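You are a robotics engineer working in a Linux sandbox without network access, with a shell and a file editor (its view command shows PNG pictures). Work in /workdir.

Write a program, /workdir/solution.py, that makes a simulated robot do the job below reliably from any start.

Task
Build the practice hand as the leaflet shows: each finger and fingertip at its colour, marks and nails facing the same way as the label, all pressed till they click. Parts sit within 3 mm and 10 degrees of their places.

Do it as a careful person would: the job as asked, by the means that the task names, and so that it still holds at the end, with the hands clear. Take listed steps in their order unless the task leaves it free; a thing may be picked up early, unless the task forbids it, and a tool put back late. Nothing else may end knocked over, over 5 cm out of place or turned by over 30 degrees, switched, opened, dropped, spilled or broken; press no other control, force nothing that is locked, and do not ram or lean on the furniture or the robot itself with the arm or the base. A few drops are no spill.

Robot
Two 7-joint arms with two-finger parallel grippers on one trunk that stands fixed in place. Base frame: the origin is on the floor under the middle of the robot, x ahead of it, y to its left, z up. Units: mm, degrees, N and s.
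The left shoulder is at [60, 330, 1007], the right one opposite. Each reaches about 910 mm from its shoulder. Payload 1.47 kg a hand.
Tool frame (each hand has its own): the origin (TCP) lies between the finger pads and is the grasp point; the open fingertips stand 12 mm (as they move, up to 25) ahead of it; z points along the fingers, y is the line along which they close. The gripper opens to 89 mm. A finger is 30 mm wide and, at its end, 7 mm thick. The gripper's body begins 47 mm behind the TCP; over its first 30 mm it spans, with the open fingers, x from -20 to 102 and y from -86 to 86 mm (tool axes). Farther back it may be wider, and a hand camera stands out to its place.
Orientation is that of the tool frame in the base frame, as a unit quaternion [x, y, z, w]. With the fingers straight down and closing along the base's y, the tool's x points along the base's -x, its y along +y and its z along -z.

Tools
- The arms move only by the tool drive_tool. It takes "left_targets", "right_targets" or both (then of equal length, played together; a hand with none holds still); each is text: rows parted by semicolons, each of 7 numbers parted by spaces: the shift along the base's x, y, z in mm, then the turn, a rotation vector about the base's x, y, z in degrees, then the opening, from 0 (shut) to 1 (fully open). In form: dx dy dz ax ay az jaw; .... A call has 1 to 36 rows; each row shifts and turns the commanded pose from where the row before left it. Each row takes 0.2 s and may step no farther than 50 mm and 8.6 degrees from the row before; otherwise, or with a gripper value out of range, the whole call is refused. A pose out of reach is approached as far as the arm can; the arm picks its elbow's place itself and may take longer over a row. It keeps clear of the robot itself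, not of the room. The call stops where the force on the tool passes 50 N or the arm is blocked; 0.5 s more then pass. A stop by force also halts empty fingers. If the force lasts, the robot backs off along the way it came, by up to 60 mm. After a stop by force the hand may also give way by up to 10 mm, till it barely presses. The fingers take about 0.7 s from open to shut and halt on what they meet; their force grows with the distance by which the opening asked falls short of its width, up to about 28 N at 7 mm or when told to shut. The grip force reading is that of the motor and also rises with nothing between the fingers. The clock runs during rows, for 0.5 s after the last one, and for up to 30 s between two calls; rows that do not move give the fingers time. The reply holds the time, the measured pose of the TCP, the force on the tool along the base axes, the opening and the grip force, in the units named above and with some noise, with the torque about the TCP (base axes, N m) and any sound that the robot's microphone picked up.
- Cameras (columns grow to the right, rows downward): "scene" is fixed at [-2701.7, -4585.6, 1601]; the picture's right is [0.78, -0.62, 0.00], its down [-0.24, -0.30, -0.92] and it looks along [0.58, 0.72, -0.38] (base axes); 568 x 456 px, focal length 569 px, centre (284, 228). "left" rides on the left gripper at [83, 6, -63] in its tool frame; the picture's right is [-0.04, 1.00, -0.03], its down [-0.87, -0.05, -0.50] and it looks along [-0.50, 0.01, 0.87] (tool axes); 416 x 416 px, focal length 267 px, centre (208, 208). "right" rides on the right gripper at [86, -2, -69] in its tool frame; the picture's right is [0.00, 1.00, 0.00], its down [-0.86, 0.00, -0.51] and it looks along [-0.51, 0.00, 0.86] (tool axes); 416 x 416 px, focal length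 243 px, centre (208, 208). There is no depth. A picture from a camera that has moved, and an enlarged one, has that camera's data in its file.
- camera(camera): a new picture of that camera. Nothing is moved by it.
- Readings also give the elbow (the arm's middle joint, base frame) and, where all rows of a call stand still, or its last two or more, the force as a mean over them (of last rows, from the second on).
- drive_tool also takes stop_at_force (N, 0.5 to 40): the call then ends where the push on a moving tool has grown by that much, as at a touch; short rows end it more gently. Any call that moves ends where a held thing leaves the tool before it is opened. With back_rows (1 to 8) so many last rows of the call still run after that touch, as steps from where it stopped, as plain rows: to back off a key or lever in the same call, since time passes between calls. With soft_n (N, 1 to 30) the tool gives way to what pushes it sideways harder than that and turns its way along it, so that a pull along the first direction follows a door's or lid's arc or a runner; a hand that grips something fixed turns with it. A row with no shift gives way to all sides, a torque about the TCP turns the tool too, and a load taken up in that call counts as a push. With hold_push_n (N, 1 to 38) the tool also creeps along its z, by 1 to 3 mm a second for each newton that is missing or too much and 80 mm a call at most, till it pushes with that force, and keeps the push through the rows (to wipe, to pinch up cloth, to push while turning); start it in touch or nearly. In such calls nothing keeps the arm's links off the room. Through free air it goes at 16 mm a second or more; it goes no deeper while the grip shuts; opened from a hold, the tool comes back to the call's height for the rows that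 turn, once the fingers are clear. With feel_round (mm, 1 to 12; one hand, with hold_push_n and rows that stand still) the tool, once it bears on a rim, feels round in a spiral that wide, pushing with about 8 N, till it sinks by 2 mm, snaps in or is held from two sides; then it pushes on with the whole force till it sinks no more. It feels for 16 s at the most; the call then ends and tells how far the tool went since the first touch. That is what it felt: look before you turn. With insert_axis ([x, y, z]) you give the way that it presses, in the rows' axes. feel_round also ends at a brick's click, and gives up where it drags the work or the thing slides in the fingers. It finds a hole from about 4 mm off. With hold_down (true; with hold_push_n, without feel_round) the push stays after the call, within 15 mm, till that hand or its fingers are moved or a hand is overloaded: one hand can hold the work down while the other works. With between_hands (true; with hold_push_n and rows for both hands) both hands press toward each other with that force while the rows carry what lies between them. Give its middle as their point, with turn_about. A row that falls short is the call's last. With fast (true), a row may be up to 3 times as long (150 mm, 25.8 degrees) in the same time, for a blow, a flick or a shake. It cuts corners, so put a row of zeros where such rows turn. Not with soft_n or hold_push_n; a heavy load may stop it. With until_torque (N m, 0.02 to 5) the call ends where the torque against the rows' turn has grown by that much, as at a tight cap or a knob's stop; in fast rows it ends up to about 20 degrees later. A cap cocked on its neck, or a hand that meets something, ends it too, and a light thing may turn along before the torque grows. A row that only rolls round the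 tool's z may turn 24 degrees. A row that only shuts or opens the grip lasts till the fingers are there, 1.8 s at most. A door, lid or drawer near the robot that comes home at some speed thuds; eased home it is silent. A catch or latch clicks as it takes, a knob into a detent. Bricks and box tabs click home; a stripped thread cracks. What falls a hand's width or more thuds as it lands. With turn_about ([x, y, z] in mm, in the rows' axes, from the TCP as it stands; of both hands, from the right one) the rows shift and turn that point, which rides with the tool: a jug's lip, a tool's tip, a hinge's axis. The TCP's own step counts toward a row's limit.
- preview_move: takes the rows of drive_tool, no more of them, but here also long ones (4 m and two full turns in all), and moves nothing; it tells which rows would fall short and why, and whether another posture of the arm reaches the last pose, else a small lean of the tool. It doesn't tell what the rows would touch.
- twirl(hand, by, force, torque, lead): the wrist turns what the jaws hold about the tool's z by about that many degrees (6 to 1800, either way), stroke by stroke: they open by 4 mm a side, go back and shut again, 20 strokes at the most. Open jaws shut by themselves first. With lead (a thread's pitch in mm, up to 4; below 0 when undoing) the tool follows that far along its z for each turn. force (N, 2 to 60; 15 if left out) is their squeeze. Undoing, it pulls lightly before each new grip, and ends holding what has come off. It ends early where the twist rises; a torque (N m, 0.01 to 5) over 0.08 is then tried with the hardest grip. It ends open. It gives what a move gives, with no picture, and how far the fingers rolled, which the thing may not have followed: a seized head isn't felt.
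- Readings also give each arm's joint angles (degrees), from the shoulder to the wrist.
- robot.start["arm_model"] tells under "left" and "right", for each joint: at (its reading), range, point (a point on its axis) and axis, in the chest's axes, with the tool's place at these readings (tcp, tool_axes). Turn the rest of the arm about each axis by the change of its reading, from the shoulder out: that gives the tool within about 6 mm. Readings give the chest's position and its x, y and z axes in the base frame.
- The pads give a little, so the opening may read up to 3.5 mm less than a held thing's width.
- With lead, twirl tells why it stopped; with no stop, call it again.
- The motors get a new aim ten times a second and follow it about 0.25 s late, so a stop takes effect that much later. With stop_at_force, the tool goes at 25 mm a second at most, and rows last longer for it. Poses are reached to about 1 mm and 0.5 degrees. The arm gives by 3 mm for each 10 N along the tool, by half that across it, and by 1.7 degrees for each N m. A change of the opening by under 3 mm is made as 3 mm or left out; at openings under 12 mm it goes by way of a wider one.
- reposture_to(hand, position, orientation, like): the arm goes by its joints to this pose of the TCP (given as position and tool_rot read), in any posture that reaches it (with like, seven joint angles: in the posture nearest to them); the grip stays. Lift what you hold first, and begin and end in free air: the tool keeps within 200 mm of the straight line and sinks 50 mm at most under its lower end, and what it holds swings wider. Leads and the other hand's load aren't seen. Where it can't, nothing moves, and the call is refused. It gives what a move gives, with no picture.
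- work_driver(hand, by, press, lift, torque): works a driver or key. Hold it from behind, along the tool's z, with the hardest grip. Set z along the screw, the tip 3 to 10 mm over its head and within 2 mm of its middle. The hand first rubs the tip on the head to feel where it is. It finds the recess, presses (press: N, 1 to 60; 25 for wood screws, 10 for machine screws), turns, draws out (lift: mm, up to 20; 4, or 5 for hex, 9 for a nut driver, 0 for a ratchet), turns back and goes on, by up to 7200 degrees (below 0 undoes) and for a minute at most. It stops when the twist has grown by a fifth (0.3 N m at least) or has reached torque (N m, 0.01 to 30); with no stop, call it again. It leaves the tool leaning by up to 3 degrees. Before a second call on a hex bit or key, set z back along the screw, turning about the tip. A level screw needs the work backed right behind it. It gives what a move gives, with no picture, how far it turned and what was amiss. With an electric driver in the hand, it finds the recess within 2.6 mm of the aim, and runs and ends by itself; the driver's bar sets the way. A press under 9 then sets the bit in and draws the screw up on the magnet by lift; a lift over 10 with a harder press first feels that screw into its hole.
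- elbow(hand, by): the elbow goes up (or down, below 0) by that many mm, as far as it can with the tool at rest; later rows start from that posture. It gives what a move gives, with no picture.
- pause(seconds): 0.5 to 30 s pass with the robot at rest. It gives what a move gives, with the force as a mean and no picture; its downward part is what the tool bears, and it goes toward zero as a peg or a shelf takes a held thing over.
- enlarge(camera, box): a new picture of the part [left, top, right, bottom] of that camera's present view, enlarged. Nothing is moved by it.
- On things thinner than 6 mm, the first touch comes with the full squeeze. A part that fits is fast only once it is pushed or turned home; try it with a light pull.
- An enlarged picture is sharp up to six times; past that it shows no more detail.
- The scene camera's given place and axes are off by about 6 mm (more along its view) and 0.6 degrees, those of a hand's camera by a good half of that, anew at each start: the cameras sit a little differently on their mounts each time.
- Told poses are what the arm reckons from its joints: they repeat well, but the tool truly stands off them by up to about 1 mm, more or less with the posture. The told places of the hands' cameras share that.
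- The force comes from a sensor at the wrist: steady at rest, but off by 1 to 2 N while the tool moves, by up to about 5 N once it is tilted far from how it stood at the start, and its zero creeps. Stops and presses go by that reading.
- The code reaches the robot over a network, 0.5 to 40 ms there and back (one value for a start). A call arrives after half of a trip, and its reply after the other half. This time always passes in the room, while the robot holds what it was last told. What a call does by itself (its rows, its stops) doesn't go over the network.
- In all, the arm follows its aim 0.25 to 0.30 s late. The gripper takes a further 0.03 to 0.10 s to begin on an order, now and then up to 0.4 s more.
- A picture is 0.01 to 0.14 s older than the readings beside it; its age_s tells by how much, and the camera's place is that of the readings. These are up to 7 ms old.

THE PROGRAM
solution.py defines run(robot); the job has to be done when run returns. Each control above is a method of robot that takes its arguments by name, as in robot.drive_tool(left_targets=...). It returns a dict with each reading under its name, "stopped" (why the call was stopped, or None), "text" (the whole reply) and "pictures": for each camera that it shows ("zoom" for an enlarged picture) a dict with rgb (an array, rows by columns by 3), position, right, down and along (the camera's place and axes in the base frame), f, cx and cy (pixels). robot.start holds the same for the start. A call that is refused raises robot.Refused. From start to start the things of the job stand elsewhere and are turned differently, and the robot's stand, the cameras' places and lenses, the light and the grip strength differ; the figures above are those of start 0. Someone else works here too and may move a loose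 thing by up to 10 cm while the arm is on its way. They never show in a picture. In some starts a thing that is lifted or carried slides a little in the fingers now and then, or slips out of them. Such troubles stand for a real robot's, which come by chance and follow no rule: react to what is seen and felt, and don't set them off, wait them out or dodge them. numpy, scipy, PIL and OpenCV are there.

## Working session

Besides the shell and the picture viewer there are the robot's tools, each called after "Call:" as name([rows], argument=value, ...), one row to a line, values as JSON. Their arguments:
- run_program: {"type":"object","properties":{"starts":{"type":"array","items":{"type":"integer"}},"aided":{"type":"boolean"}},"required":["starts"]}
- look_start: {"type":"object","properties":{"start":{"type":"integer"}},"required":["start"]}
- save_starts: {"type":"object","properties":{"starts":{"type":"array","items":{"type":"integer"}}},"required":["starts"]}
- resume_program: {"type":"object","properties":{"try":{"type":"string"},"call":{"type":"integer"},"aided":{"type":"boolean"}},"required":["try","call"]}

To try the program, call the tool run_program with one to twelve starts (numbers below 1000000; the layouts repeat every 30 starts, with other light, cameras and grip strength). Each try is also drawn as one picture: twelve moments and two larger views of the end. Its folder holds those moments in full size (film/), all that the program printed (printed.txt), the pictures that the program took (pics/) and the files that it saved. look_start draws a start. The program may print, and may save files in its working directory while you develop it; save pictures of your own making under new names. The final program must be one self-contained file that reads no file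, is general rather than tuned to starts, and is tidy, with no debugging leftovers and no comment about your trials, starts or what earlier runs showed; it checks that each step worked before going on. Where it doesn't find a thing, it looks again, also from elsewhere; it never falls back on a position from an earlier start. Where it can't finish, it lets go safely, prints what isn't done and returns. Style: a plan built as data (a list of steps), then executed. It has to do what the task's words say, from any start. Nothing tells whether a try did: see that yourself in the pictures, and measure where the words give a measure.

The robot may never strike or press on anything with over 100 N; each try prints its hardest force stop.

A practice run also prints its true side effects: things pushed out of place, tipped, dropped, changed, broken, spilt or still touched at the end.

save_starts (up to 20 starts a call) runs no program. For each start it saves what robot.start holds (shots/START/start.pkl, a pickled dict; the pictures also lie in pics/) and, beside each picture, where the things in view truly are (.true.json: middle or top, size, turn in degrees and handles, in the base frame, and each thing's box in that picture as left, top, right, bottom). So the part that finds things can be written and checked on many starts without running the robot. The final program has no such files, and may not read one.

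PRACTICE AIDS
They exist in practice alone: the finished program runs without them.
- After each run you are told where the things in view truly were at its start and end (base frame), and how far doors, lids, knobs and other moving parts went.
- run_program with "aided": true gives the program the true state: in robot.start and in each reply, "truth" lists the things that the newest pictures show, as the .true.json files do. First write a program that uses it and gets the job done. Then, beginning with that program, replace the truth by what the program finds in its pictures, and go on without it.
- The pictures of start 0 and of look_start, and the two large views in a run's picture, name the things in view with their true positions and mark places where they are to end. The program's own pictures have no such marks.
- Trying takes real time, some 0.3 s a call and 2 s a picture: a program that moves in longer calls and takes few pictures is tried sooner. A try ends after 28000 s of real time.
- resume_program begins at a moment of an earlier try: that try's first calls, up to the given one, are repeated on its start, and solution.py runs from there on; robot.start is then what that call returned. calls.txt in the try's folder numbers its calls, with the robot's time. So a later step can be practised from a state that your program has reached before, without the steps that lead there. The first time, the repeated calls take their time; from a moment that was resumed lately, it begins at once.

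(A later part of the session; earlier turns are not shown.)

```bash
cd /workdir; wc -l src/*.py; diff -rq src /tmp/src_050; cat src/m_build.py
```

```text
   223 src/a_geom.py
    62 src/b_views.py
    92 src/c_shapes.py
   114 src/c_things.py
    79 src/d_render.py
   137 src/e_fit.py
    89 src/f_calib.py
   143 src/g_find.py
   264 src/h_scene.py
    81 src/i_room.py
   303 src/j_plan.py
   111 src/k_arms.py
   195 src/l_look.py
   401 src/m_build.py
  2294 total


# ---------------------------------------------------------------- taking, inserting and pressing

TRIES = 36


class Builder(Explorer):
    """Carries out the steps of the job."""

    def __init__(self, robot):
        super().__init__(robot)
        self.tried, self.dead_ends = [], 0

    def carry_out(self, step, *arguments):
        """Does a step of the plan, anew after each setback."""
        for _ in range(3):
            try:
                return getattr(self, step)(*arguments)
            except Setback as setback:
                print(f'{in_words([step])}: {setback}')
                self.recover()
        raise Lost('there were too many setbacks')

    def fit_part(self, name):
        """Brings a part to its place and presses it home, coming back from setbacks."""
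        part, self.tried = self.scene.things[name], []
        for _ in range(TRIES):
            try:
                (self.deliver if self.hold else self.take)(part)
                self.tried.append(self.goal)
            except Setback as setback:
                print(f'{name}: {setback}')
                self.tried.append(self.goal)
                self.recover()
            if part.fitted:
                return
        raise Lost(f'the {name} would not go home')

    def recover(self):
        """Gets the busy hand clear, and finds what has left its grip."""
        if not self.busy:
            return
        side, tool = self.busy, self.arms.tool(self.busy)
        self.arms.shift(side, 20 * UP, 5, stop_at_force=15)
        self.unwind(Room(self.scene.relief()))
        try:
            self.check_hold()
        except Setback:
            part, self.scene.held, self.hold = self.scene.held, None, None
            self.hunt(part, tool[:3, 3])

    def take(self, part):
        """Grips the part and lifts it. One that sits at its place already is pressed, and if that is silent, tried with a pull."""
        arms, scene = self.arms, self.scene
        if part.pose is None:
            self.hunt(part, part.home[:3, 3])
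        if part.kind == 'palm' and not part.upright:
            for thing in part.base, part:
                self.hunt(thing, thing.middle)
        side, grip, room = self.line_up(part)
        T = part.pose @ grip.pose
        arms.set_jaw(side, room.widest(T, grip.width))
        self.lower_round(side, T, grip, room)
        if not 0.6 * grip.width < arms.set_jaw(side, 0) < grip.width + 6:
            arms.set_jaw(side, room.widest(T, grip.width))
            raise Setback('the grip missed it')
        scene.held, self.hold = part, Hold(side, Grip(invert(part.pose) @ arms.tool(side), arms.opening(side)))
        self.measure(self.look_at_load(), sag=0.6)
        self.hold.slack = 8 if part.lying else 1
        if levering_ways(scene, part):
            self.lever_out(Route(scene, part))
        at_home = np.all(np.less(apart(part.pose, part.home), (part.depth / 3, 10)))
        if at_home and self.press(arms.clicks) or arms.shift(side, 15 * UP, 4, stop_at_force=14) and at_home:
            self.let_go(part.home)
            part.fitted = True
        else:
            arms.shift(side, 25 * UP, 10)
            self.check_hold()

    def lever_out(self, route):
        """Tips the held finger out of the slot that it is wedged in, while a push keeps the rack down."""
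        arms, side, grip = self.arms, self.hold.side, self.hold.grip
        way = route.levering[route.lever_costs(side, grip.pose[None], grace=2).argmin()]
        tools = shifted(way @ grip.pose, (8 * np.linspace(0, 1, len(way))**3 - 4)[:, None] * UP)
        arms.drive(side, [T for A, B in zip([arms.tool(side), *tools], tools) for T in glide(side, A, B, 1.5)], stop_at_force=35)
        self.measure(view := self.look_at_load())
        if view.load[0].pose[2, 2] > 0.7:
            self.let_go(view.load[0].pose)
            raise Setback('it is still wedged in the rack')

    def line_up(self, part):
        """Hovers over the part till a fresh look bears out the chosen grip."""
        arms, scene, sightings, least = self.arms, self.scene, 0, CONFIRMED
        for _ in range(7):
            route = Route(scene, part, self.tried)
            if not route.exists():
                self.make_way(part)
                raise Setback('there was no room to take it')
            side, grip = route.first_grip({side: arms.tool(side) for side in SIDES})
            T = part.pose @ grip.pose
            top = place(part.pose, part.hull)[:, 2].max() - point(T, 25 * UP)[2]
            hover = within_reach(side, shifted(T, (top + 20 + part.shape.radius / 2) * UP))
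            there = side == self.busy and max(apart(arms.tool(side), hover)) < 25
            if not (there and sightings):
                self.travel(side, hover, route.room.widest(hover, grip.width, 40))
            if sightings > (0 if there else 2):
                arms.slide(side, hover, 5, stop_at_force=6)
                return side, grip, route.room
            sightings += 1
            if not scene.confirm(part, [self.look(side, around(part.middle, part.shape.radius + 22))], least):
                sightings, least = 0, least / 2
                self.review(part.middle)
                self.hunt(part, part.middle)
        raise Setback('it does not keep still')

    def lower_round(self, side, T, grip, room):
        """Lowers the open pads round a part. Where they are to end just over the ground, they feel for it."""
        arms = self.arms
        gap = room.headroom(T, grip.width, grip.width + 5) + (finger_reach(arms.jaw[side]) - finger_reach(grip.width)) * T[2, 2]
        touch = self.feel_down(side, T, beyond=gap + 2.5 if gap < 4 else 0)
        if touch is not None and touch + gap > 4:
            arms.shift(side, 20 * UP, 5)
            self.review(T[:3, 3])
            self.goal = T
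            raise Setback('the pads met something on their way down')
        arms.slide(side, T if touch is None else shifted(T, (touch + gap) * UP), 2, still=1)

    def feel_down(self, side, T, beyond, slow=6):
        """Lowers the tool to that pose and so far beyond. Tells how high over the pose it touched, if it did."""
        arms, start = self.arms, self.arms.commanded(side)
        heights = np.minimum([30, slow, -beyond], start[2, 3] - T[2, 3])
        stops = [start, *shifted(T, heights[:, None] * UP)]
        way = [P for A, B, step in zip(stops, stops[1:], (5, 5, 1.5)) for P in glide(side, A, B, step)]
        if arms.drive(side, way, stop_at_force=3.5):
            return arms.tool(side)[2, 3] - T[2, 3]

    def look_at_load(self, *more):
        side = self.hold.side
        return self.look(side, np.vstack([place(self.arms.tool(side), self.load(side) * 1.2), *more]))

    def measure(self, view, sag=4):
        """Notes how the held part sits in the pads. One view hardly tells a sag from a shift, so the likely sag is given."""
        scene, hold, expected = self.scene, self.hold, view.load[0].pose
        pivot = point(expected, point(hold.grip.pose, 12 * UP) * UP)
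        swung = pose(pivot, turn(np.r_[-130:-20:10, 30:140:10][:, None] * view.tool[:3, 1])) @ shifted(expected, -pivot)
        covers, askew = scene.covers(scene.held, [view]), 8 if scene.held.round else 1.5
        T, score = scene.settle(scene.held, expected, [view], covers, (sag, hold.slack, 1, 8, askew, 4),
                                axes(view.tool[:3, 1], UP), trust=0.025, rivals=swung)
        if score > (0.12 if max(apart(T, expected)) < 12 else 0.25) + min(agreement(scene.held, expected, [view], covers), 0):
            hold.grip, view.load[0].pose = replace(hold.grip, pose=invert(T) @ view.tool), T

    def deliver(self, part):
        """Takes the held part to its next stop."""
        scene, clicks = self.scene, self.arms.clicks
        kind, stop = Route(scene, part, self.tried).next_stop(self.hold.side, self.hold.grip)
        if kind is None:
            return self.lay_aside()
        if kind in ('start', 'spot'):
            return self.set_down(stop)
        base = part.base if kind == 'home' else scene.things[kind]
        seat = invert(base.pose) @ stop
        self.insert(base, seat, force=10 if kind == 'home' else 6)
        if kind != 'home':
            self.let_go(base.pose @ seat)
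            return scene.confirm(part, self.look_around(part.middle, part.shape.radius + 30, 2))
        clicked = self.press(clicks)
        self.let_go(part.home)
        part.fitted = clicked
        if not clicked:
            raise Setback('it did not click')

    def set_down(self, stop):
        """Lays the held part down at that pose."""
        side, planned = self.hold.side, self.hold.grip.pose
        self.travel(side, shifted(stop @ planned, 30 * UP))
        self.measure(self.look_at_load())
        if max(apart(planned, self.hold.grip.pose)) > 8:
            raise Setback('it has shifted in the grip')
        for _ in range(2):
            touch = self.feel_down(side, stop @ self.hold.grip.pose, beyond=8, slow=10) or 0
            self.check_hold()
            if touch < 4:
                break
        if touch > 12:
            self.scene.note_litter(stop[:3, 3])
            raise Setback('its place is taken')
        self.let_go(stop)

    def lay_aside(self):
        """Lets the held part down onto a free spot, however it sits in the pads."""
        scene, side, room = self.scene, self.hold.side, Room(self.scene.relief())
        spots = np.array(free_spots(scene, room, 30) or [np.append(scene.held.middle[:2], scene.table)])
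        heights = max(finger_reach(0), self.load(side)[:, 2].max()) * UP
        tools = spun(range(0, 360, 30), spots[:, None] + heights).reshape(-1, 4, 4) @ pose(R=TOOL_DOWN)
        clear = np.min([room.headroom(tools, 0, self.hold.grip.width + 16, 3) + 6, room.arm_headroom(side, tools),
                        posture(side, shifted(tools, 60 * UP)).ease()], 0)
        roll = abs(twist(side, tools) - twist(side, self.arms.tool(side)))
        T = tools[np.argmin(100 * np.maximum(-clear, 0) + np.arange(len(tools)) + roll / 3)]
        self.travel(side, shifted(T, 60 * UP))
        if (self.feel_down(side, T, beyond=25, slow=30) or 0) > 30:
            scene.note_litter(T[:3, 3])
            raise Setback('its place is taken')
        self.let_go(self.arms.tool(side) @ invert(self.hold.grip.pose))

    def insert(self, base, seat, force):
        """Puts the held part into a seat on the base, with no more than that force."""
        arms, scene, hold, part = self.arms, self.scene, self.hold, self.scene.held
        side, clicks = hold.side, arms.clicks
        # Held by its wrist, the palm fills most of the camera's view.
        blind = part.kind == 'palm' and not part.upright

        def tool_at(height, spin=0):
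            return shifted(base.pose @ seat @ spun(spin) @ hold.grip.pose, height * UP)

        def look_at_base():
            views, whole = [self.look(side, around(point(base.pose, seat[:3, 3]), 110))], scene.whole(base)
            glimpsed = blind and agreement(whole, whole.pose, views, scene.covers(whole, views)) > FAINT
            return views[0], scene.confirm(whole, views, CONFIRMED - 0.05) or glimpsed

        planned = tool_at(0)
        self.travel(side, tool_at(part.depth + (60 if part.round else 20)))
        afar, seen = look_at_base()
        if blind and (not seen or max(apart(planned, tool_at(0))) > 6):
            self.set_down(part.pose)
            raise Setback(f'the {base.name} is not where it was')
        if not seen and not self.look_for(scene.whole(base), base.middle):
            self.lay_aside()
            self.hunt(scene.whole(base), base.middle)
        if not self.hold or max(apart(planned, tool_at(0))) > 8:
            raise Setback(f'the {base.name} has moved')
        self.travel(side, tool_at(part.depth + 14))
        near = self.look_at_load(around(point(base.pose, seat[:3, 3]), 30 if part.round else 65))
        self.measure(near)
        if not blind:
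            scene.refine(base, [near, afar])
        if max(apart(planned, tool_at(0))) > 10:
            raise Setback('it has shifted in the grip')
        spin = (0, 0, 5, -5)[hold.misses % 4]
        arms.slide(side, tool_at(part.depth + 5, spin), 3, stop_at_force=6)
        self.feel_down(side, tool_at(0, spin), beyond=2, slow=30)
        inside = np.clip(arms.tool(side)[2, 3] - (3 if part.round else 9),
                         tool_at(min(0.72 * part.depth, 10))[2, 3], tool_at(part.depth)[2, 3])
        if arms.tool(side)[2, 3] < tool_at(0.55 * part.depth)[2, 3] or self.ease_in(inside, force):
            return
        arms.drive(side, hold_push_n=force, feel_round=4, insert_axis=DOWNWARD)
        sunk = self.ease_in(inside, force)
        look_at_base()
        if arms.clicks == clicks and (not sunk or norm((arms.tool(side) - tool_at(0))[:2, 3]) > 5 + hold.slack / 2):
            hold.misses += 1
            arms.shift(side, part.depth * UP, 3)
            raise Setback('it would not go in')

    def ease_in(self, height, force):
        """Pushes down and gives way sideways. Tells whether the tool gets below that height."""
        self.check_hold()
        self.arms.bear_down(self.hold.side, force, soft=1)
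        self.check_hold()
        return self.arms.tool(self.hold.side)[2, 3] < height

    def press(self, clicks):
        """Presses harder and harder till the part clicks, or slides in the pads. Tells whether it has clicked."""
        arms, side = self.arms, self.hold.side
        lowest = (self.scene.held.home @ self.hold.grip.pose)[2, 3] - 4
        for force in (16, 25, 32, 38):
            self.check_hold()
            if arms.clicks == clicks and arms.tool(side)[2, 3] > lowest:
                arms.bear_down(side, force, soft=2)
        return arms.clicks > clicks

    def let_go(self, T):
        """Leaves the held part at that pose, and draws the hand clear of it."""
        arms, scene, part, side = self.arms, self.scene, self.scene.held, self.hold.side
        tool = arms.tool(side)
        arms.set_jaw(side, Room(scene.relief()).widest(tool, self.hold.grip.width))
        part.pose, scene.held, self.hold = T, None, None
        top = place(T, part.hull)[:, 2].max() - point(tool, 25 * UP)[2]
        arms.shift(side, (top + 15) * UP if part.round else -50 * tool[:3, 2], 10, still=1)

    def push(self, stroke):
        """Pushes a thing along the table, and looks how far it went."""
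        arms, scene, side, thing, before = self.arms, self.scene, stroke.side, stroke.thing, stroke.thing.middle
        self.travel(side, shifted(stroke.start, 35 * UP), opening=0)
        touch = self.feel_down(side, stroke.start, beyond=0)
        if touch is None or touch < 3:
            # The arm gives under the load, so a second go makes up for what the first fell short.
            for _ in range(2):
                if arms.slide(side, shifted(stroke.end, (0 if touch is None else touch + 1) * UP), 2.5, stop_at_force=22):
                    break
            scene.put(thing, shifted(thing.pose, stroke.by + (arms.tool(side) - stroke.end)[:3, 3] * [1, 1, 0]))
            arms.shift(side, -18 * unit(stroke.by), 4, stop_at_force=10)
        arms.shift(side, 30 * UP, 5, stop_at_force=10)
        self.hunt(scene.whole(thing), thing.middle)
        thing.pushed_by += thing.middle - before

    def make_way(self, part):
        """Where no grip takes the part home: looks afresh, then pushes the stand or something else to a better place."""
        scene = self.scene

        def helps(stroke):
            poses = {thing: thing.pose for thing in scene.known()}
            scene.put(stroke.thing, shifted(stroke.thing.pose, stroke.by))
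            exists = Route(scene, part).exists()
            for thing, T in poses.items():
                thing.pose = T
            return exists

        self.review(part.middle)
        self.hunt(part, part.middle)
        route = Route(scene, part)
        if route.exists() or np.isinf(route.put[1]).all() and self.draw_stand_near(spare_reach(scene) + 15):
            return
        strokes = sorted(islice(push_strokes(scene, loosening_pushes(scene, part)), 30), key=lambda stroke: max(stroke.rise, 10.5))
        if strokes:
            return self.push(next(filter(helps, strokes), strokes[0]))
        self.dead_ends += 1
        if self.dead_ends > 3:
            raise Lost(f'the {part.name} can be neither gripped nor pushed free')

    def shift_stand(self, fault):
        """Pushes the stand as long as that lessens the fault, which is given as a function of shifts. Tells how often it did."""
        stand = self.scene.things['stand']
        for count in range(5):
            shifts = np.vstack([np.zeros(3), free_shifts(self.scene, stand, 44)])
            faults = fault(shifts)
            pushes = [(stand, shifts[k]) for k in np.argsort(faults + norm(shifts) / 4) if faults[k] < faults[0] - 7]
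            if not (stroke := next(push_strokes(self.scene, pushes), None)):
                break
            self.push(stroke)
        return count

    def draw_stand_near(self, least_spare=5):
        """Pushes the stand toward the robot: a little for ease, and further only to have that much reach to spare."""
        scene, stand = self.scene, self.scene.things['stand']

        def fault(shifts):
            spare, too_far = spare_reach(scene, shifts), norm(stand.pushed_by + shifts) - FARTHEST_PUSH
            inland = scene.inland[cells(stand.middle + shifts)] - FOOT_RADIUS
            return np.maximum([15 - spare, 6 * (least_spare - spare), 2 * too_far, 2 * (20 - inland)], 0).sum(0)

        return self.shift_stand(fault)

    def put_stand_back(self):
        stand = self.scene.things['stand']
        self.shift_stand(lambda shifts: 1.5 * np.maximum(norm(stand.pushed_by + shifts) - FARTHEST_PUSH, 0))

    def inspect(self):
        """Looks at the finished hand from three sides."""
        scene = self.scene
        hand = scene.whole(scene.things['stand'])
        views = self.look_around(hand.middle, 130, 3, tilt=45)
        scene.confirm(hand, views)
        for part in scene.members(hand)[1:]:
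            T, score = scene.settle(part, part.home, views, scene.covers(part, views), trust=0.05)
            distance, angle = apart(T, part.home)
            # A finger's ends hardly show between palm and tip, so its tip tells where it sits.
            if score < FAINT or angle > 60 or distance > 4 and part.kind != 'finger':
                print(f'The {part.name} clicked, but it does not look right in its place.')

    def withdraw(self):
        """Puts down what is still held, and takes the hands clear."""
        for _ in range(3):
            with suppress(Setback, Lost):
                if self.hold:
                    self.lay_aside()
        if self.busy:
            with suppress(Setback, Lost):
                self.travel(self.busy, PARKED[self.busy])


# ---------------------------------------------------------------- the job

ORDER = ('teal', 'yellow', 'red', 'pink', 'purple')
PLAN = [
    ('survey',),
    ('find_parts',),
    ('draw_stand_near',),
    ('fit_part', 'palm'),
    *(('fit_part', f'{colour} finger') for colour in ORDER),
    *(('fit_part', f'{colour} tip') for colour in ORDER),
    ('put_stand_back',),
    ('inspect',),
]


def in_words(step):
    return ' '.join(step).replace('_', ' ')


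def run(robot):
    """Works through the plan. Whatever ends it, the hands let go and get clear."""
    builder = Builder(robot)
    for number, step in enumerate(PLAN):
        try:
            builder.carry_out(*step)
        except Exception as trouble:
            print(f'Stopped: {trouble}. Not done:', ', '.join(map(in_words, PLAN[number:])))
            break
    else:
        print('All steps are done.')
    builder.withdraw()
```

```bash
cd /workdir; cat src/j_plan.py
```

```text
# ---------------------------------------------------------------- how to hold a part, and where to change the hold

EYE, SIGHT = (85, 0, -66), np.linspace(0.12, 0.8, 12)[:, None]
FREEING_TILT = 70


@dataclass
class Grip:
    """The tool's pose in a part's frame, the part's width between the pads, and what speaks against this hold."""
    pose: np.ndarray
    width: float
    cost: float = 0


def side_grips(width, span, spins, leans, depths, lows):
    """Holds across a part's axis, which the pads must cover somewhere within the span.

    The tool is spun about that axis and leans from it. Its pads reach so low, and some depth past the axis."""
    spin, lean, depth, low = lattice(spins, leans, depths, lows).T
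    R, reach = turn(lean[:, None] * EY) @ TOOL_DOWN, finger_reach(width)
    pad_end = np.column_stack([15 * abs(R[:, 0, 0]) - depth, 0 * depth, low - 15 * R[:, 2, 0]])
    poses = spun(spin) @ pose(pad_end - reach * R[:, :, 2], R)
    x, _, z = np.moveaxis(place(invert(poses), lattice([0], [0], np.arange(*span))), -1, 0)
    covered = ramp(np.min([15 - abs(x), reach - z, z - reach + 38], 0), -1, 3).sum(1)
    return [Grip(T @ flip, width, 6 / length) for flip in spun([0, 180]) for T, length in zip(poses, covered) if length > 2.5]


def grips_for(part, wedged):
    """Holds for the part when it stands, the usual ones for it as it lies now, and further ones for tight places."""
    up, further = bearing(part.pose[2, :3]), []
    if part.kind == 'palm':
        standing = side_grips(29, (84, 112), (0, 180), (0, 8, 16, 25, 35), [20], [88])
        # The palm is carried best with the camera high up and well away from it.
        holds = product((45, 52, 60, 68, 75, 82, 90, 105, 120, 135), [(0, 3), (0, 11), *product((0, -8, 8, -15, 15), [7])])
        lying = [replace(grip, cost=grip.cost + 30 * np.clip(0.86 - grip.pose[2, 0], 0, 0.2) + abs(spin) / 2)
                 for lean, (spin, depth) in holds
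                 for grip in side_grips(56, (0, 26), [90 * np.sign(up) + spin], [lean], [depth], [below_flare(lean, depth)])]
    else:
        length = 17 if part.kind == 'tip' else part.shape.high[2] - 9
        lows = (1.5, 6) if part.kind == 'tip' else (length - 24, max(length - 34, 6) if wedged else length - 11)
        standing = side_grips(17, (0, length), range(0, 360, 15), (0, 10, 20, 32, 44, 56), (15, 7, 23), lows)
        lows = (1.5, length - 8) + ((-1, -3) if part.kind == 'tip' else (length / 2 - 7, length - 18))
        lying = side_grips(17, (0, length), [up], (30, 37, 45, 52, 60), (6.5, 4), lows)
        further = side_grips(17, (0, length), up + np.arange(-18, 19, 9), (30, 37, 45, 52, 60, *range(70, 151, 10)),
                             (6.5, 4), np.arange(-22.5, length - 4, 4))
        whole = (part.shape.high - part.shape.low)[2]
        for lean, depth, aside, sign in product((0, 20, -20, 35, -35), (6, 3), (0, 9, -9), (1, -1)):
            end_to_end = pose((finger_reach(whole) - depth, aside, part.shape.middle[2]), axes(-EX, sign * EY))
            further.append(Grip(spun(up + lean) @ end_to_end, whole, 4 - depth / 5 + abs(aside) / 10))

    def clears_body(grip):
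        points = place(invert(grip.pose), part.hull)[:, None]
        return not np.all((points > BODY[:, 0] - 3) & (points < BODY[:, 1] + 3), -1).any()

    return [list(filter(clears_body, group)) for group in ((standing, [], []) if part.upright or wedged else (standing, lying, further))]


def below_flare(lean, depth):
    """How low the pads must reach on the palm's wrist for their upper edge to stay below its flare."""
    lean = np.radians(lean)
    return 27 - 30 * np.sin(lean) - max(0, (4.5 + depth) / np.tan(lean))


def levering_ways(scene, part):
    """For a finger that is wedged crosswise in the rack: its poses as it is tipped out over its shoulder, either way along the slot."""
    rack = scene.things['rack'].pose
    local = invert(rack) @ part.pose
    if part.kind != 'finger' or norm(local[:3, 3] - RACK_HOLES).min() > 13 or abs(local[1, 0]) < 0.7 or local[2, 2] < 0.42:
        return []
    tilt = np.degrees(np.arctan2(local[0, 2], local[2, 2]))
    tilts = [np.linspace(tilt, end, 7)[:, None] for end in (-FREEING_TILT, FREEING_TILT) if abs(end - tilt) < FREEING_TILT + 12]
    ways = [pose(a / 8 * EX + 9 * abs(np.sin(np.radians(a))) * UP, turn((a - tilt) * EY) @ local[:3, :3]) for a in tilts]
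    return [rack @ shifted(way, (local - way[0])[:3, 3]) for way in ways]


def free_spots(scene, room, radius, count=7):
    """Places near the stand that are level within that radius and have the most room around them."""
    grid = zone_grid(1, 0)
    grid[..., 2] = room.relief
    level = (cv2.morphologyEx(room.relief, cv2.MORPH_GRADIENT, disc(1)) < 1) & (scene.inland > 0)
    low = room.relief < scene.table + BOARD_THICKNESS + 1
    level, low = (cv2.distanceTransform(area.astype(np.uint8), cv2.DIST_L2, 3)[::5, ::5] for area in (level & low, low))
    grid, inland = grid[::5, ::5], scene.inland[::5, ::5]
    merit = (np.minimum(low, 70) - norm(grid - scene.things['stand'].middle) / 12 - abs(reach_to(grid) - 560) / 5
             - np.maximum(110 - inland, 0) / 2 - 1000 * ((level < radius) | (inland < 32 + radius)))
    spots = []
    while len(spots) < count and merit.max() > -500:
        spots.append(grid[np.unravel_index(merit.argmax(), merit.shape)])
        merit[norm(grid - spots[-1]) < 70] = -1000
    return spots


class Route:
    """The cheapest ways for a part from where it is to its home, with stops at which the hold is changed.

    Tool poses cost more for each time that they have been tried."""

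    def __init__(self, scene, part, tried=()):
        self.part, self.tried, self.room = part, tried, Room(scene.relief([part]))
        self.levering = levering_ways(scene, part)
        ends = ('wedged' if self.levering else 'start', part.pose), ('home', part.home)
        self.kinds, self.stops = map(np.array, zip(*ends, *self.stopovers(scene)))
        self.drop = np.select([self.kinds == 'stand', self.kinds == 'spot', self.kinds == 'wedged'], [10, 3.5, -np.inf])
        standing, lying, further = grips_for(part, self.levering)
        many = 400 if part.kind == 'finger' else 100
        for_start = self.best(further, 0, 120) if lying else self.best(standing, 0, many)
        self.grips = lying + self.best(standing, 1, many) + for_start
        self.put, self.take = self.costs(self.grips)
        toll = 5 + norm(self.stops[:, :3, 3] - part.home[:3, 3]) / 500 + 12 * (self.kinds == 'palm')
        toll[:2] = 30, 0
        self.rest = np.where(self.kinds == 'home', 0, 1000.0)
        for _ in range(4):
            self.onward = (self.put + self.rest[:, None, None]).min(0)
            self.rest = np.minimum(self.rest, toll + (self.take + self.onward).min((1, 2), initial=np.inf))

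    def stopovers(self, scene):
        """Free spots on the table, and the holes or the peg that keep the part upright, either way round."""
        part, rests = self.part, []
        if not part.upright:
            R = turn(-bearing(part.pose[:3, 2]) * UP) @ part.pose[:3, :3]
            rests.append(axes(EX, R[:, 0]) if part.round else R)
        if part.kind == 'tip':
            rests.append(np.eye(3))
        skin = part.shape.corners[::7, 0]
        for R, spot in product(rests, free_spots(scene, self.room, 42 if part.kind == 'palm' else 18)):
            T = spun(range(0, 360, 30), spot) @ pose(-R @ (0, 0, part.shape.middle[2]), R)
            T = shifted(T, -scene.gap(part, T)[:, None] * UP)
            yield from (('spot', stop) for stop in T[self.room.clearance(T, skin, 9) > -0.5])
        if part.kind == 'palm':
            yield from (('stand', stop) for stop in part.home @ spun((0, 180)))
        if part.kind == 'finger':
            for name, holes in ('rack', RACK_HOLES), ('palm', sorted(set(SOCKETS.values()) - {part.seat})):
                T = np.array([scene.things[name].pose @ spun(spin, hole) for hole, spin in product(holes, (0, 180))])
                yield from ((name, stop) for stop in T[self.room.above(T[:, None, :3, 3], 11) > -3])

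    def best(self, grips, stop, count):
        """So many grips that are cheap at this stop, with the tool turned in as many ways as may be."""
        cost = self.costs(grips, [stop])[1, 0].min(1)
        grips = [grips[k] for k in np.argsort(cost) if cost[k] < np.inf]
        rank = crowding(9.1 * np.reshape([grip.pose[:3, 1:3] for grip in grips], (-1, 6)) + 10.5)
        return [grips[k] for k in np.argsort(np.sort(cost)[:len(rank)] + rank / 2)[:count]]

    def costs(self, grips, stops=slice(None), grace=0):
        """What it costs to put the part down, and to take it up: at each stop, with each grip, by each hand."""
        holds = np.reshape([grip.pose for grip in grips], (-1, 4, 4))
        tools = self.stops[stops, None] @ holds
        widths, own = np.reshape([(grip.width, grip.cost) for grip in grips], (-1, 2)).T
        lean = np.degrees(np.arccos(-tools[..., 2, 2].clip(-1, 1)))
        cost = np.full((2, *lean.shape, 2), np.inf)
        for width in set(widths):
            stop, grip = np.nonzero((widths == width) & (lean < 64 + 2 * grace) & (abs(tools[..., 2, 1]) < 0.35))
            if not len(stop):
                continue
            T, drop, at_home = tools[stop, grip], self.drop[stops][stop], self.kinds[stops][stop] == 'home'
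            tight, roomy = (self.room.headroom(T, width, width + 5 - 2 * grace, more) - 0.5 for more in (0, 3))
            base = own[grip] + (lean[stop, grip] / 50)**2 + at_home * lean[stop, grip] / 5
            base += np.maximum(-tight, 0) / 5 + 1.5 * (roomy < np.minimum(tight, 0) - 1)
            sights = point(T, EYE)[:, None] * SIGHT + self.stops[stops][stop, None, :3, 3] * (1 - SIGHT)
            base += 1.5 * (self.room.above(sights, 4) < -12)
            for before in self.tried:
                base += 2.5 * np.exp(-(norm((T - before)[:, :2, 3]) / 30)**2 - 3 * np.square(T - before)[:, :3, :3].sum((1, 2)))
            base = np.where([tight < -drop - grace * (drop > 0), tight < 0], np.inf, base)
            for k, side in enumerate(SIDES):
                arm, above, higher = (posture(side, shifted(T, height * UP)) for height in (0, 22, 60))
                ease = np.minimum(arm.ease(grace), above.ease(grace))
                ease[self.room.arm_headroom(side, T) < -3 * grace] = -1
                strain = 2 * np.exp(-abs(ease) / 20) + np.maximum(-higher.spare, 0) / 3 + wrist_tipping(arm.joints)
                strain += 2 * (self.room.arm_headroom(side, T, 20) < 15)
                cost[:, stop, grip, k] = base + np.where(ease < 0, np.inf, strain)
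                wedged = grip[(self.kinds[stops][stop] == 'wedged') & (cost[1, stop, grip, k] < np.inf)]
                if len(wedged):
                    cost[1, 0, wedged, k] += 20 * own[wedged] + self.lever_costs(side, holds[wedged]).min(0)
        return cost

    def lever_costs(self, side, holds, grace=0):
        """What speaks against each way of levering with each of these holds. Pads that close along the slot bear the most."""
        room, corners, costs = self.room, self.part.shape.corners, []
        for way in self.levering:
            tools = way[:, None] @ holds
            arm, shape = posture(side, tools), tools.shape[:2]
            ease = np.minimum(arm.ease(grace), room.arm_headroom(side, tools.reshape(-1, 4, 4))).reshape(shape).min(0)
            clear = np.minimum(room.headroom(tools, 17, 17, 3 - grace).min(0) - 3,
                               room.clearance(way, corners[corners[..., 2] > 15][::9], 3).min())
            cost = 4 * (1 - abs(tools[0, :, :3, 1] @ way[-1, :3, 2])) + 3 * (1 + tools[..., 2, 2].max(0))
            cost += 3 * (np.exp(-abs(ease) / 20) + wrist_tipping(arm.joints).reshape(shape).any(0))
            costs.append(np.where(np.minimum(clear + 2 * grace, ease) < 0, np.inf, cost))
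        return np.array(costs)

    def exists(self):
        return (self.take[0] + self.onward).min(initial=np.inf) < 1000

    def first_grip(self, tools):
        """The hand and the grip to begin with. Of equals, that is best which a tool is nearest to."""
        totals = self.take[0] + self.onward
        for (g, grip), (k, side) in product(enumerate(self.grips), enumerate(SIDES)):
            distance, angle = apart(tools[side], self.stops[0] @ grip.pose)
            totals[g, k] += min(angle / 20, 1.5) if distance < 150 else 1.5
        g, k = np.unravel_index(totals.argmin(), totals.shape)
        return SIDES[k], self.grips[g]

    def next_stop(self, side, grip):
        """The kind and the pose of the stop to go to with this hold, which is never quite as it was planned; or no kind."""
        totals = self.costs([grip], grace=2)[0, :, 0, SIDES.index(side)] + self.rest
        return self.kinds[totals.argmin()] if totals.min() < np.inf else None, self.stops[totals.argmin()]


# ---------------------------------------------------------------- how to push a thing along the table

HIGHEST_PUSH, FARTHEST_PUSH = 16, 38


def free_shifts(scene, thing, longest):
    """The level shifts that take the thing neither into one that won't give way nor to the table's edge."""
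    shifts = heading(np.arange(0.0, 360, 10))[:, None] * np.arange(4, longest + 1, 4)[:, None]
    points = place(thing.pose, thing.shape.corners[::3, 0])
    room = Room(scene.relief([other for other in scene.known() if other.lying] + scene.members(thing)))
    moved = points + shifts[:, :, None]
    free = room.above(moved, 1) > min(room.above(points, 1), 0) - 3
    low = points[:, 2] < scene.table + 45
    free &= scene.inland[cells(moved[:, :, low])].min(-1) > min(scene.inland[cells(points[low])].min(), -10 if thing.flat else 40)
    return shifts[np.minimum.accumulate(free, 1)]


def spare_reach(scene, shifts=np.zeros((1, 3))):
    """How much reach is left over the two fingertips where the tool cannot lean back, for each of these shifts of the stand."""
    tops = [SOCKETS[colour] + (FINGER_LENGTH[colour] + 45) * UP + aside * EX for colour, aside in (('red', -14), ('purple', 8))]
    tools = pose(place(scene.things['palm'].home, tops) + shifts[:, None], TOOL_DOWN)
    return np.max([posture(side, tools).spare for side in SIDES], 0).reshape(-1, len(tops)).min(1)


def loosening_gains(scene, part, thing, shifts):
    """How much more room and reach each of these shifts of a thing would give for taking the part."""
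    if thing.kind == 'stand':
        away, lack = thing.middle - part.middle, np.minimum(spare_reach(scene), 0) - np.minimum(spare_reach(scene, shifts), 0)
        return (not thing.spans(part.middle)) * (norm(away + shifts) - norm(away)) / norm(away) / 2 - lack / 20
    heights, points = scene.relief([thing]) - scene.table, place(thing.pose, thing.hull)
    crowd = blur(np.float32(heights > BOARD_THICKNESS + 3), 14)
    if thing is part or thing.flat:
        crowd += 3 * blur(np.float32(heights > 90), 45) + np.maximum(reach_to(zone_grid(1, 0)) - 640, 0) / 100
    return np.mean(crowd[cells(points)] - crowd[cells(points + shifts[:, None])], 1)


def loosening_pushes(scene, part):
    """A mix of things to push and their shifts, with the more promising ones first."""
    neighbours = [thing for thing in scene.known([part]) if norm(thing.middle - part.middle)
                  < (250 if thing.kind == 'stand' else thing.lying * (thing.shape.radius + part.shape.radius))]
    pushes = {}
    for thing in neighbours + [scene.things['rack'] if part.upright and part.round else part]:
        shifts = free_shifts(scene, thing, 40)
        shifts = shifts[(norm(shifts) > 14) & (thing.flat * norm(thing.pushed_by + shifts) < FARTHEST_PUSH + 5)]
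        gains = loosening_gains(scene, part, thing, shifts) + RANDOM.normal(0, 0.03, len(shifts))
        order = np.argsort(-gains)
        pushes.update(zip(gains[order] - crowding(shifts[order] / 20 + 5) / 10, product([thing], shifts[order])))
    return [pushes[gain] for gain in sorted(pushes, reverse=True)]


@dataclass
class Stroke:
    """A push of a thing by the shut pads of a hand, which go from the start to the end and meet it that high up."""
    thing: Thing
    by: np.ndarray
    side: str
    start: np.ndarray
    end: np.ndarray
    rise: float


def push_stroke(scene, thing, by, crowded, cleared):
    """The lowest stroke that fits the room with and without the thing in it, or None. The bare stand is pushed by its peg."""
    points, way, strokes = place(thing.pose, thing.shape.corners[:, 0]), unit(by), {}
    centre, offsets = (thing.middle, [0]) if thing.flat else (points.mean(0), (0, -0.6, 0.6) if thing.round else (0, -2, 2))
    if scene.members(thing) == [scene.things['stand']]:
        points = points[points[:, 2] > scene.things['palm'].home[2, 3]]
        points = np.vstack([points, points - 18 * UP])
    along, across, height = (points - centre).dot(axes(UP, way)).T
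    for side, yaw, lean, offset in product(SIDES, range(0, 360, 90), (0, 10, 20, 30, 40, -20, -30, -40), offsets):
        # The tool leans toward its shoulder, or away from the stand.
        toward = SHOULDER[side] if lean >= 0 else scene.things['stand'].middle
        R = turn(lean * unit(np.cross(centre - toward, UP))) @ turn((bearing(way) + yaw) * UP) @ TOOL_DOWN
        half_length, half_width = (8, 15) if yaw % 180 else (15, 8)
        slope, beside = R[:, 2] @ way / R[2, 2], abs(across - offset * half_width)
        met = (along - (height - height.min()) * slope)[beside < beside.min() + half_width].min()
        touching = centre + axes(UP, way) @ (met - half_length, offset * half_width, height.min()) - finger_reach(0) * R[:, 2]
        path = pose(touching + way * np.linspace(-16, norm(by), 20)[:, None], R)
        if crowded.headroom(path[0], 0, 0, 3) < 2 - HIGHEST_PUSH:
            continue
        rise = 2 - min(cleared.headroom(path, 0, 0, 1).min(), crowded.headroom(path[0], 0, 0, 3),
                       crowded.clearance(path[0], hull_points(BODY, 14), 22), 0)
        path = shifted(path, rise * (UP + way * np.linspace(0, max(slope, 0), 20)[:, None]))
        # Pads whose leading edge passes over a flat thing's rim press it down, and then it sticks.
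        rise += thing.flat * 2 * half_length * max(R[:, 2] @ way, 0)
        if rise < HIGHEST_PUSH and np.min([posture(side, shifted(path, 40 * UP)).ease(), crowded.arm_headroom(side, path)]) > 0:
            cost = rise + (abs(lean) + half_length) / 10 + 3 * abs(offset) + abs(twist(side, path[0])) / 200
            strokes[cost] = Stroke(thing, by, side, path[0], path[-1], rise)
    return strokes[min(strokes)] if strokes else None


def push_strokes(scene, pushes):
    """Strokes for those of these pushes that there is room for."""
    room = cache(lambda *but: Room(scene.relief(but)))
    return filter(None, (push_stroke(scene, thing, by, room(), room(*scene.members(thing))) for thing, by in pushes))
```

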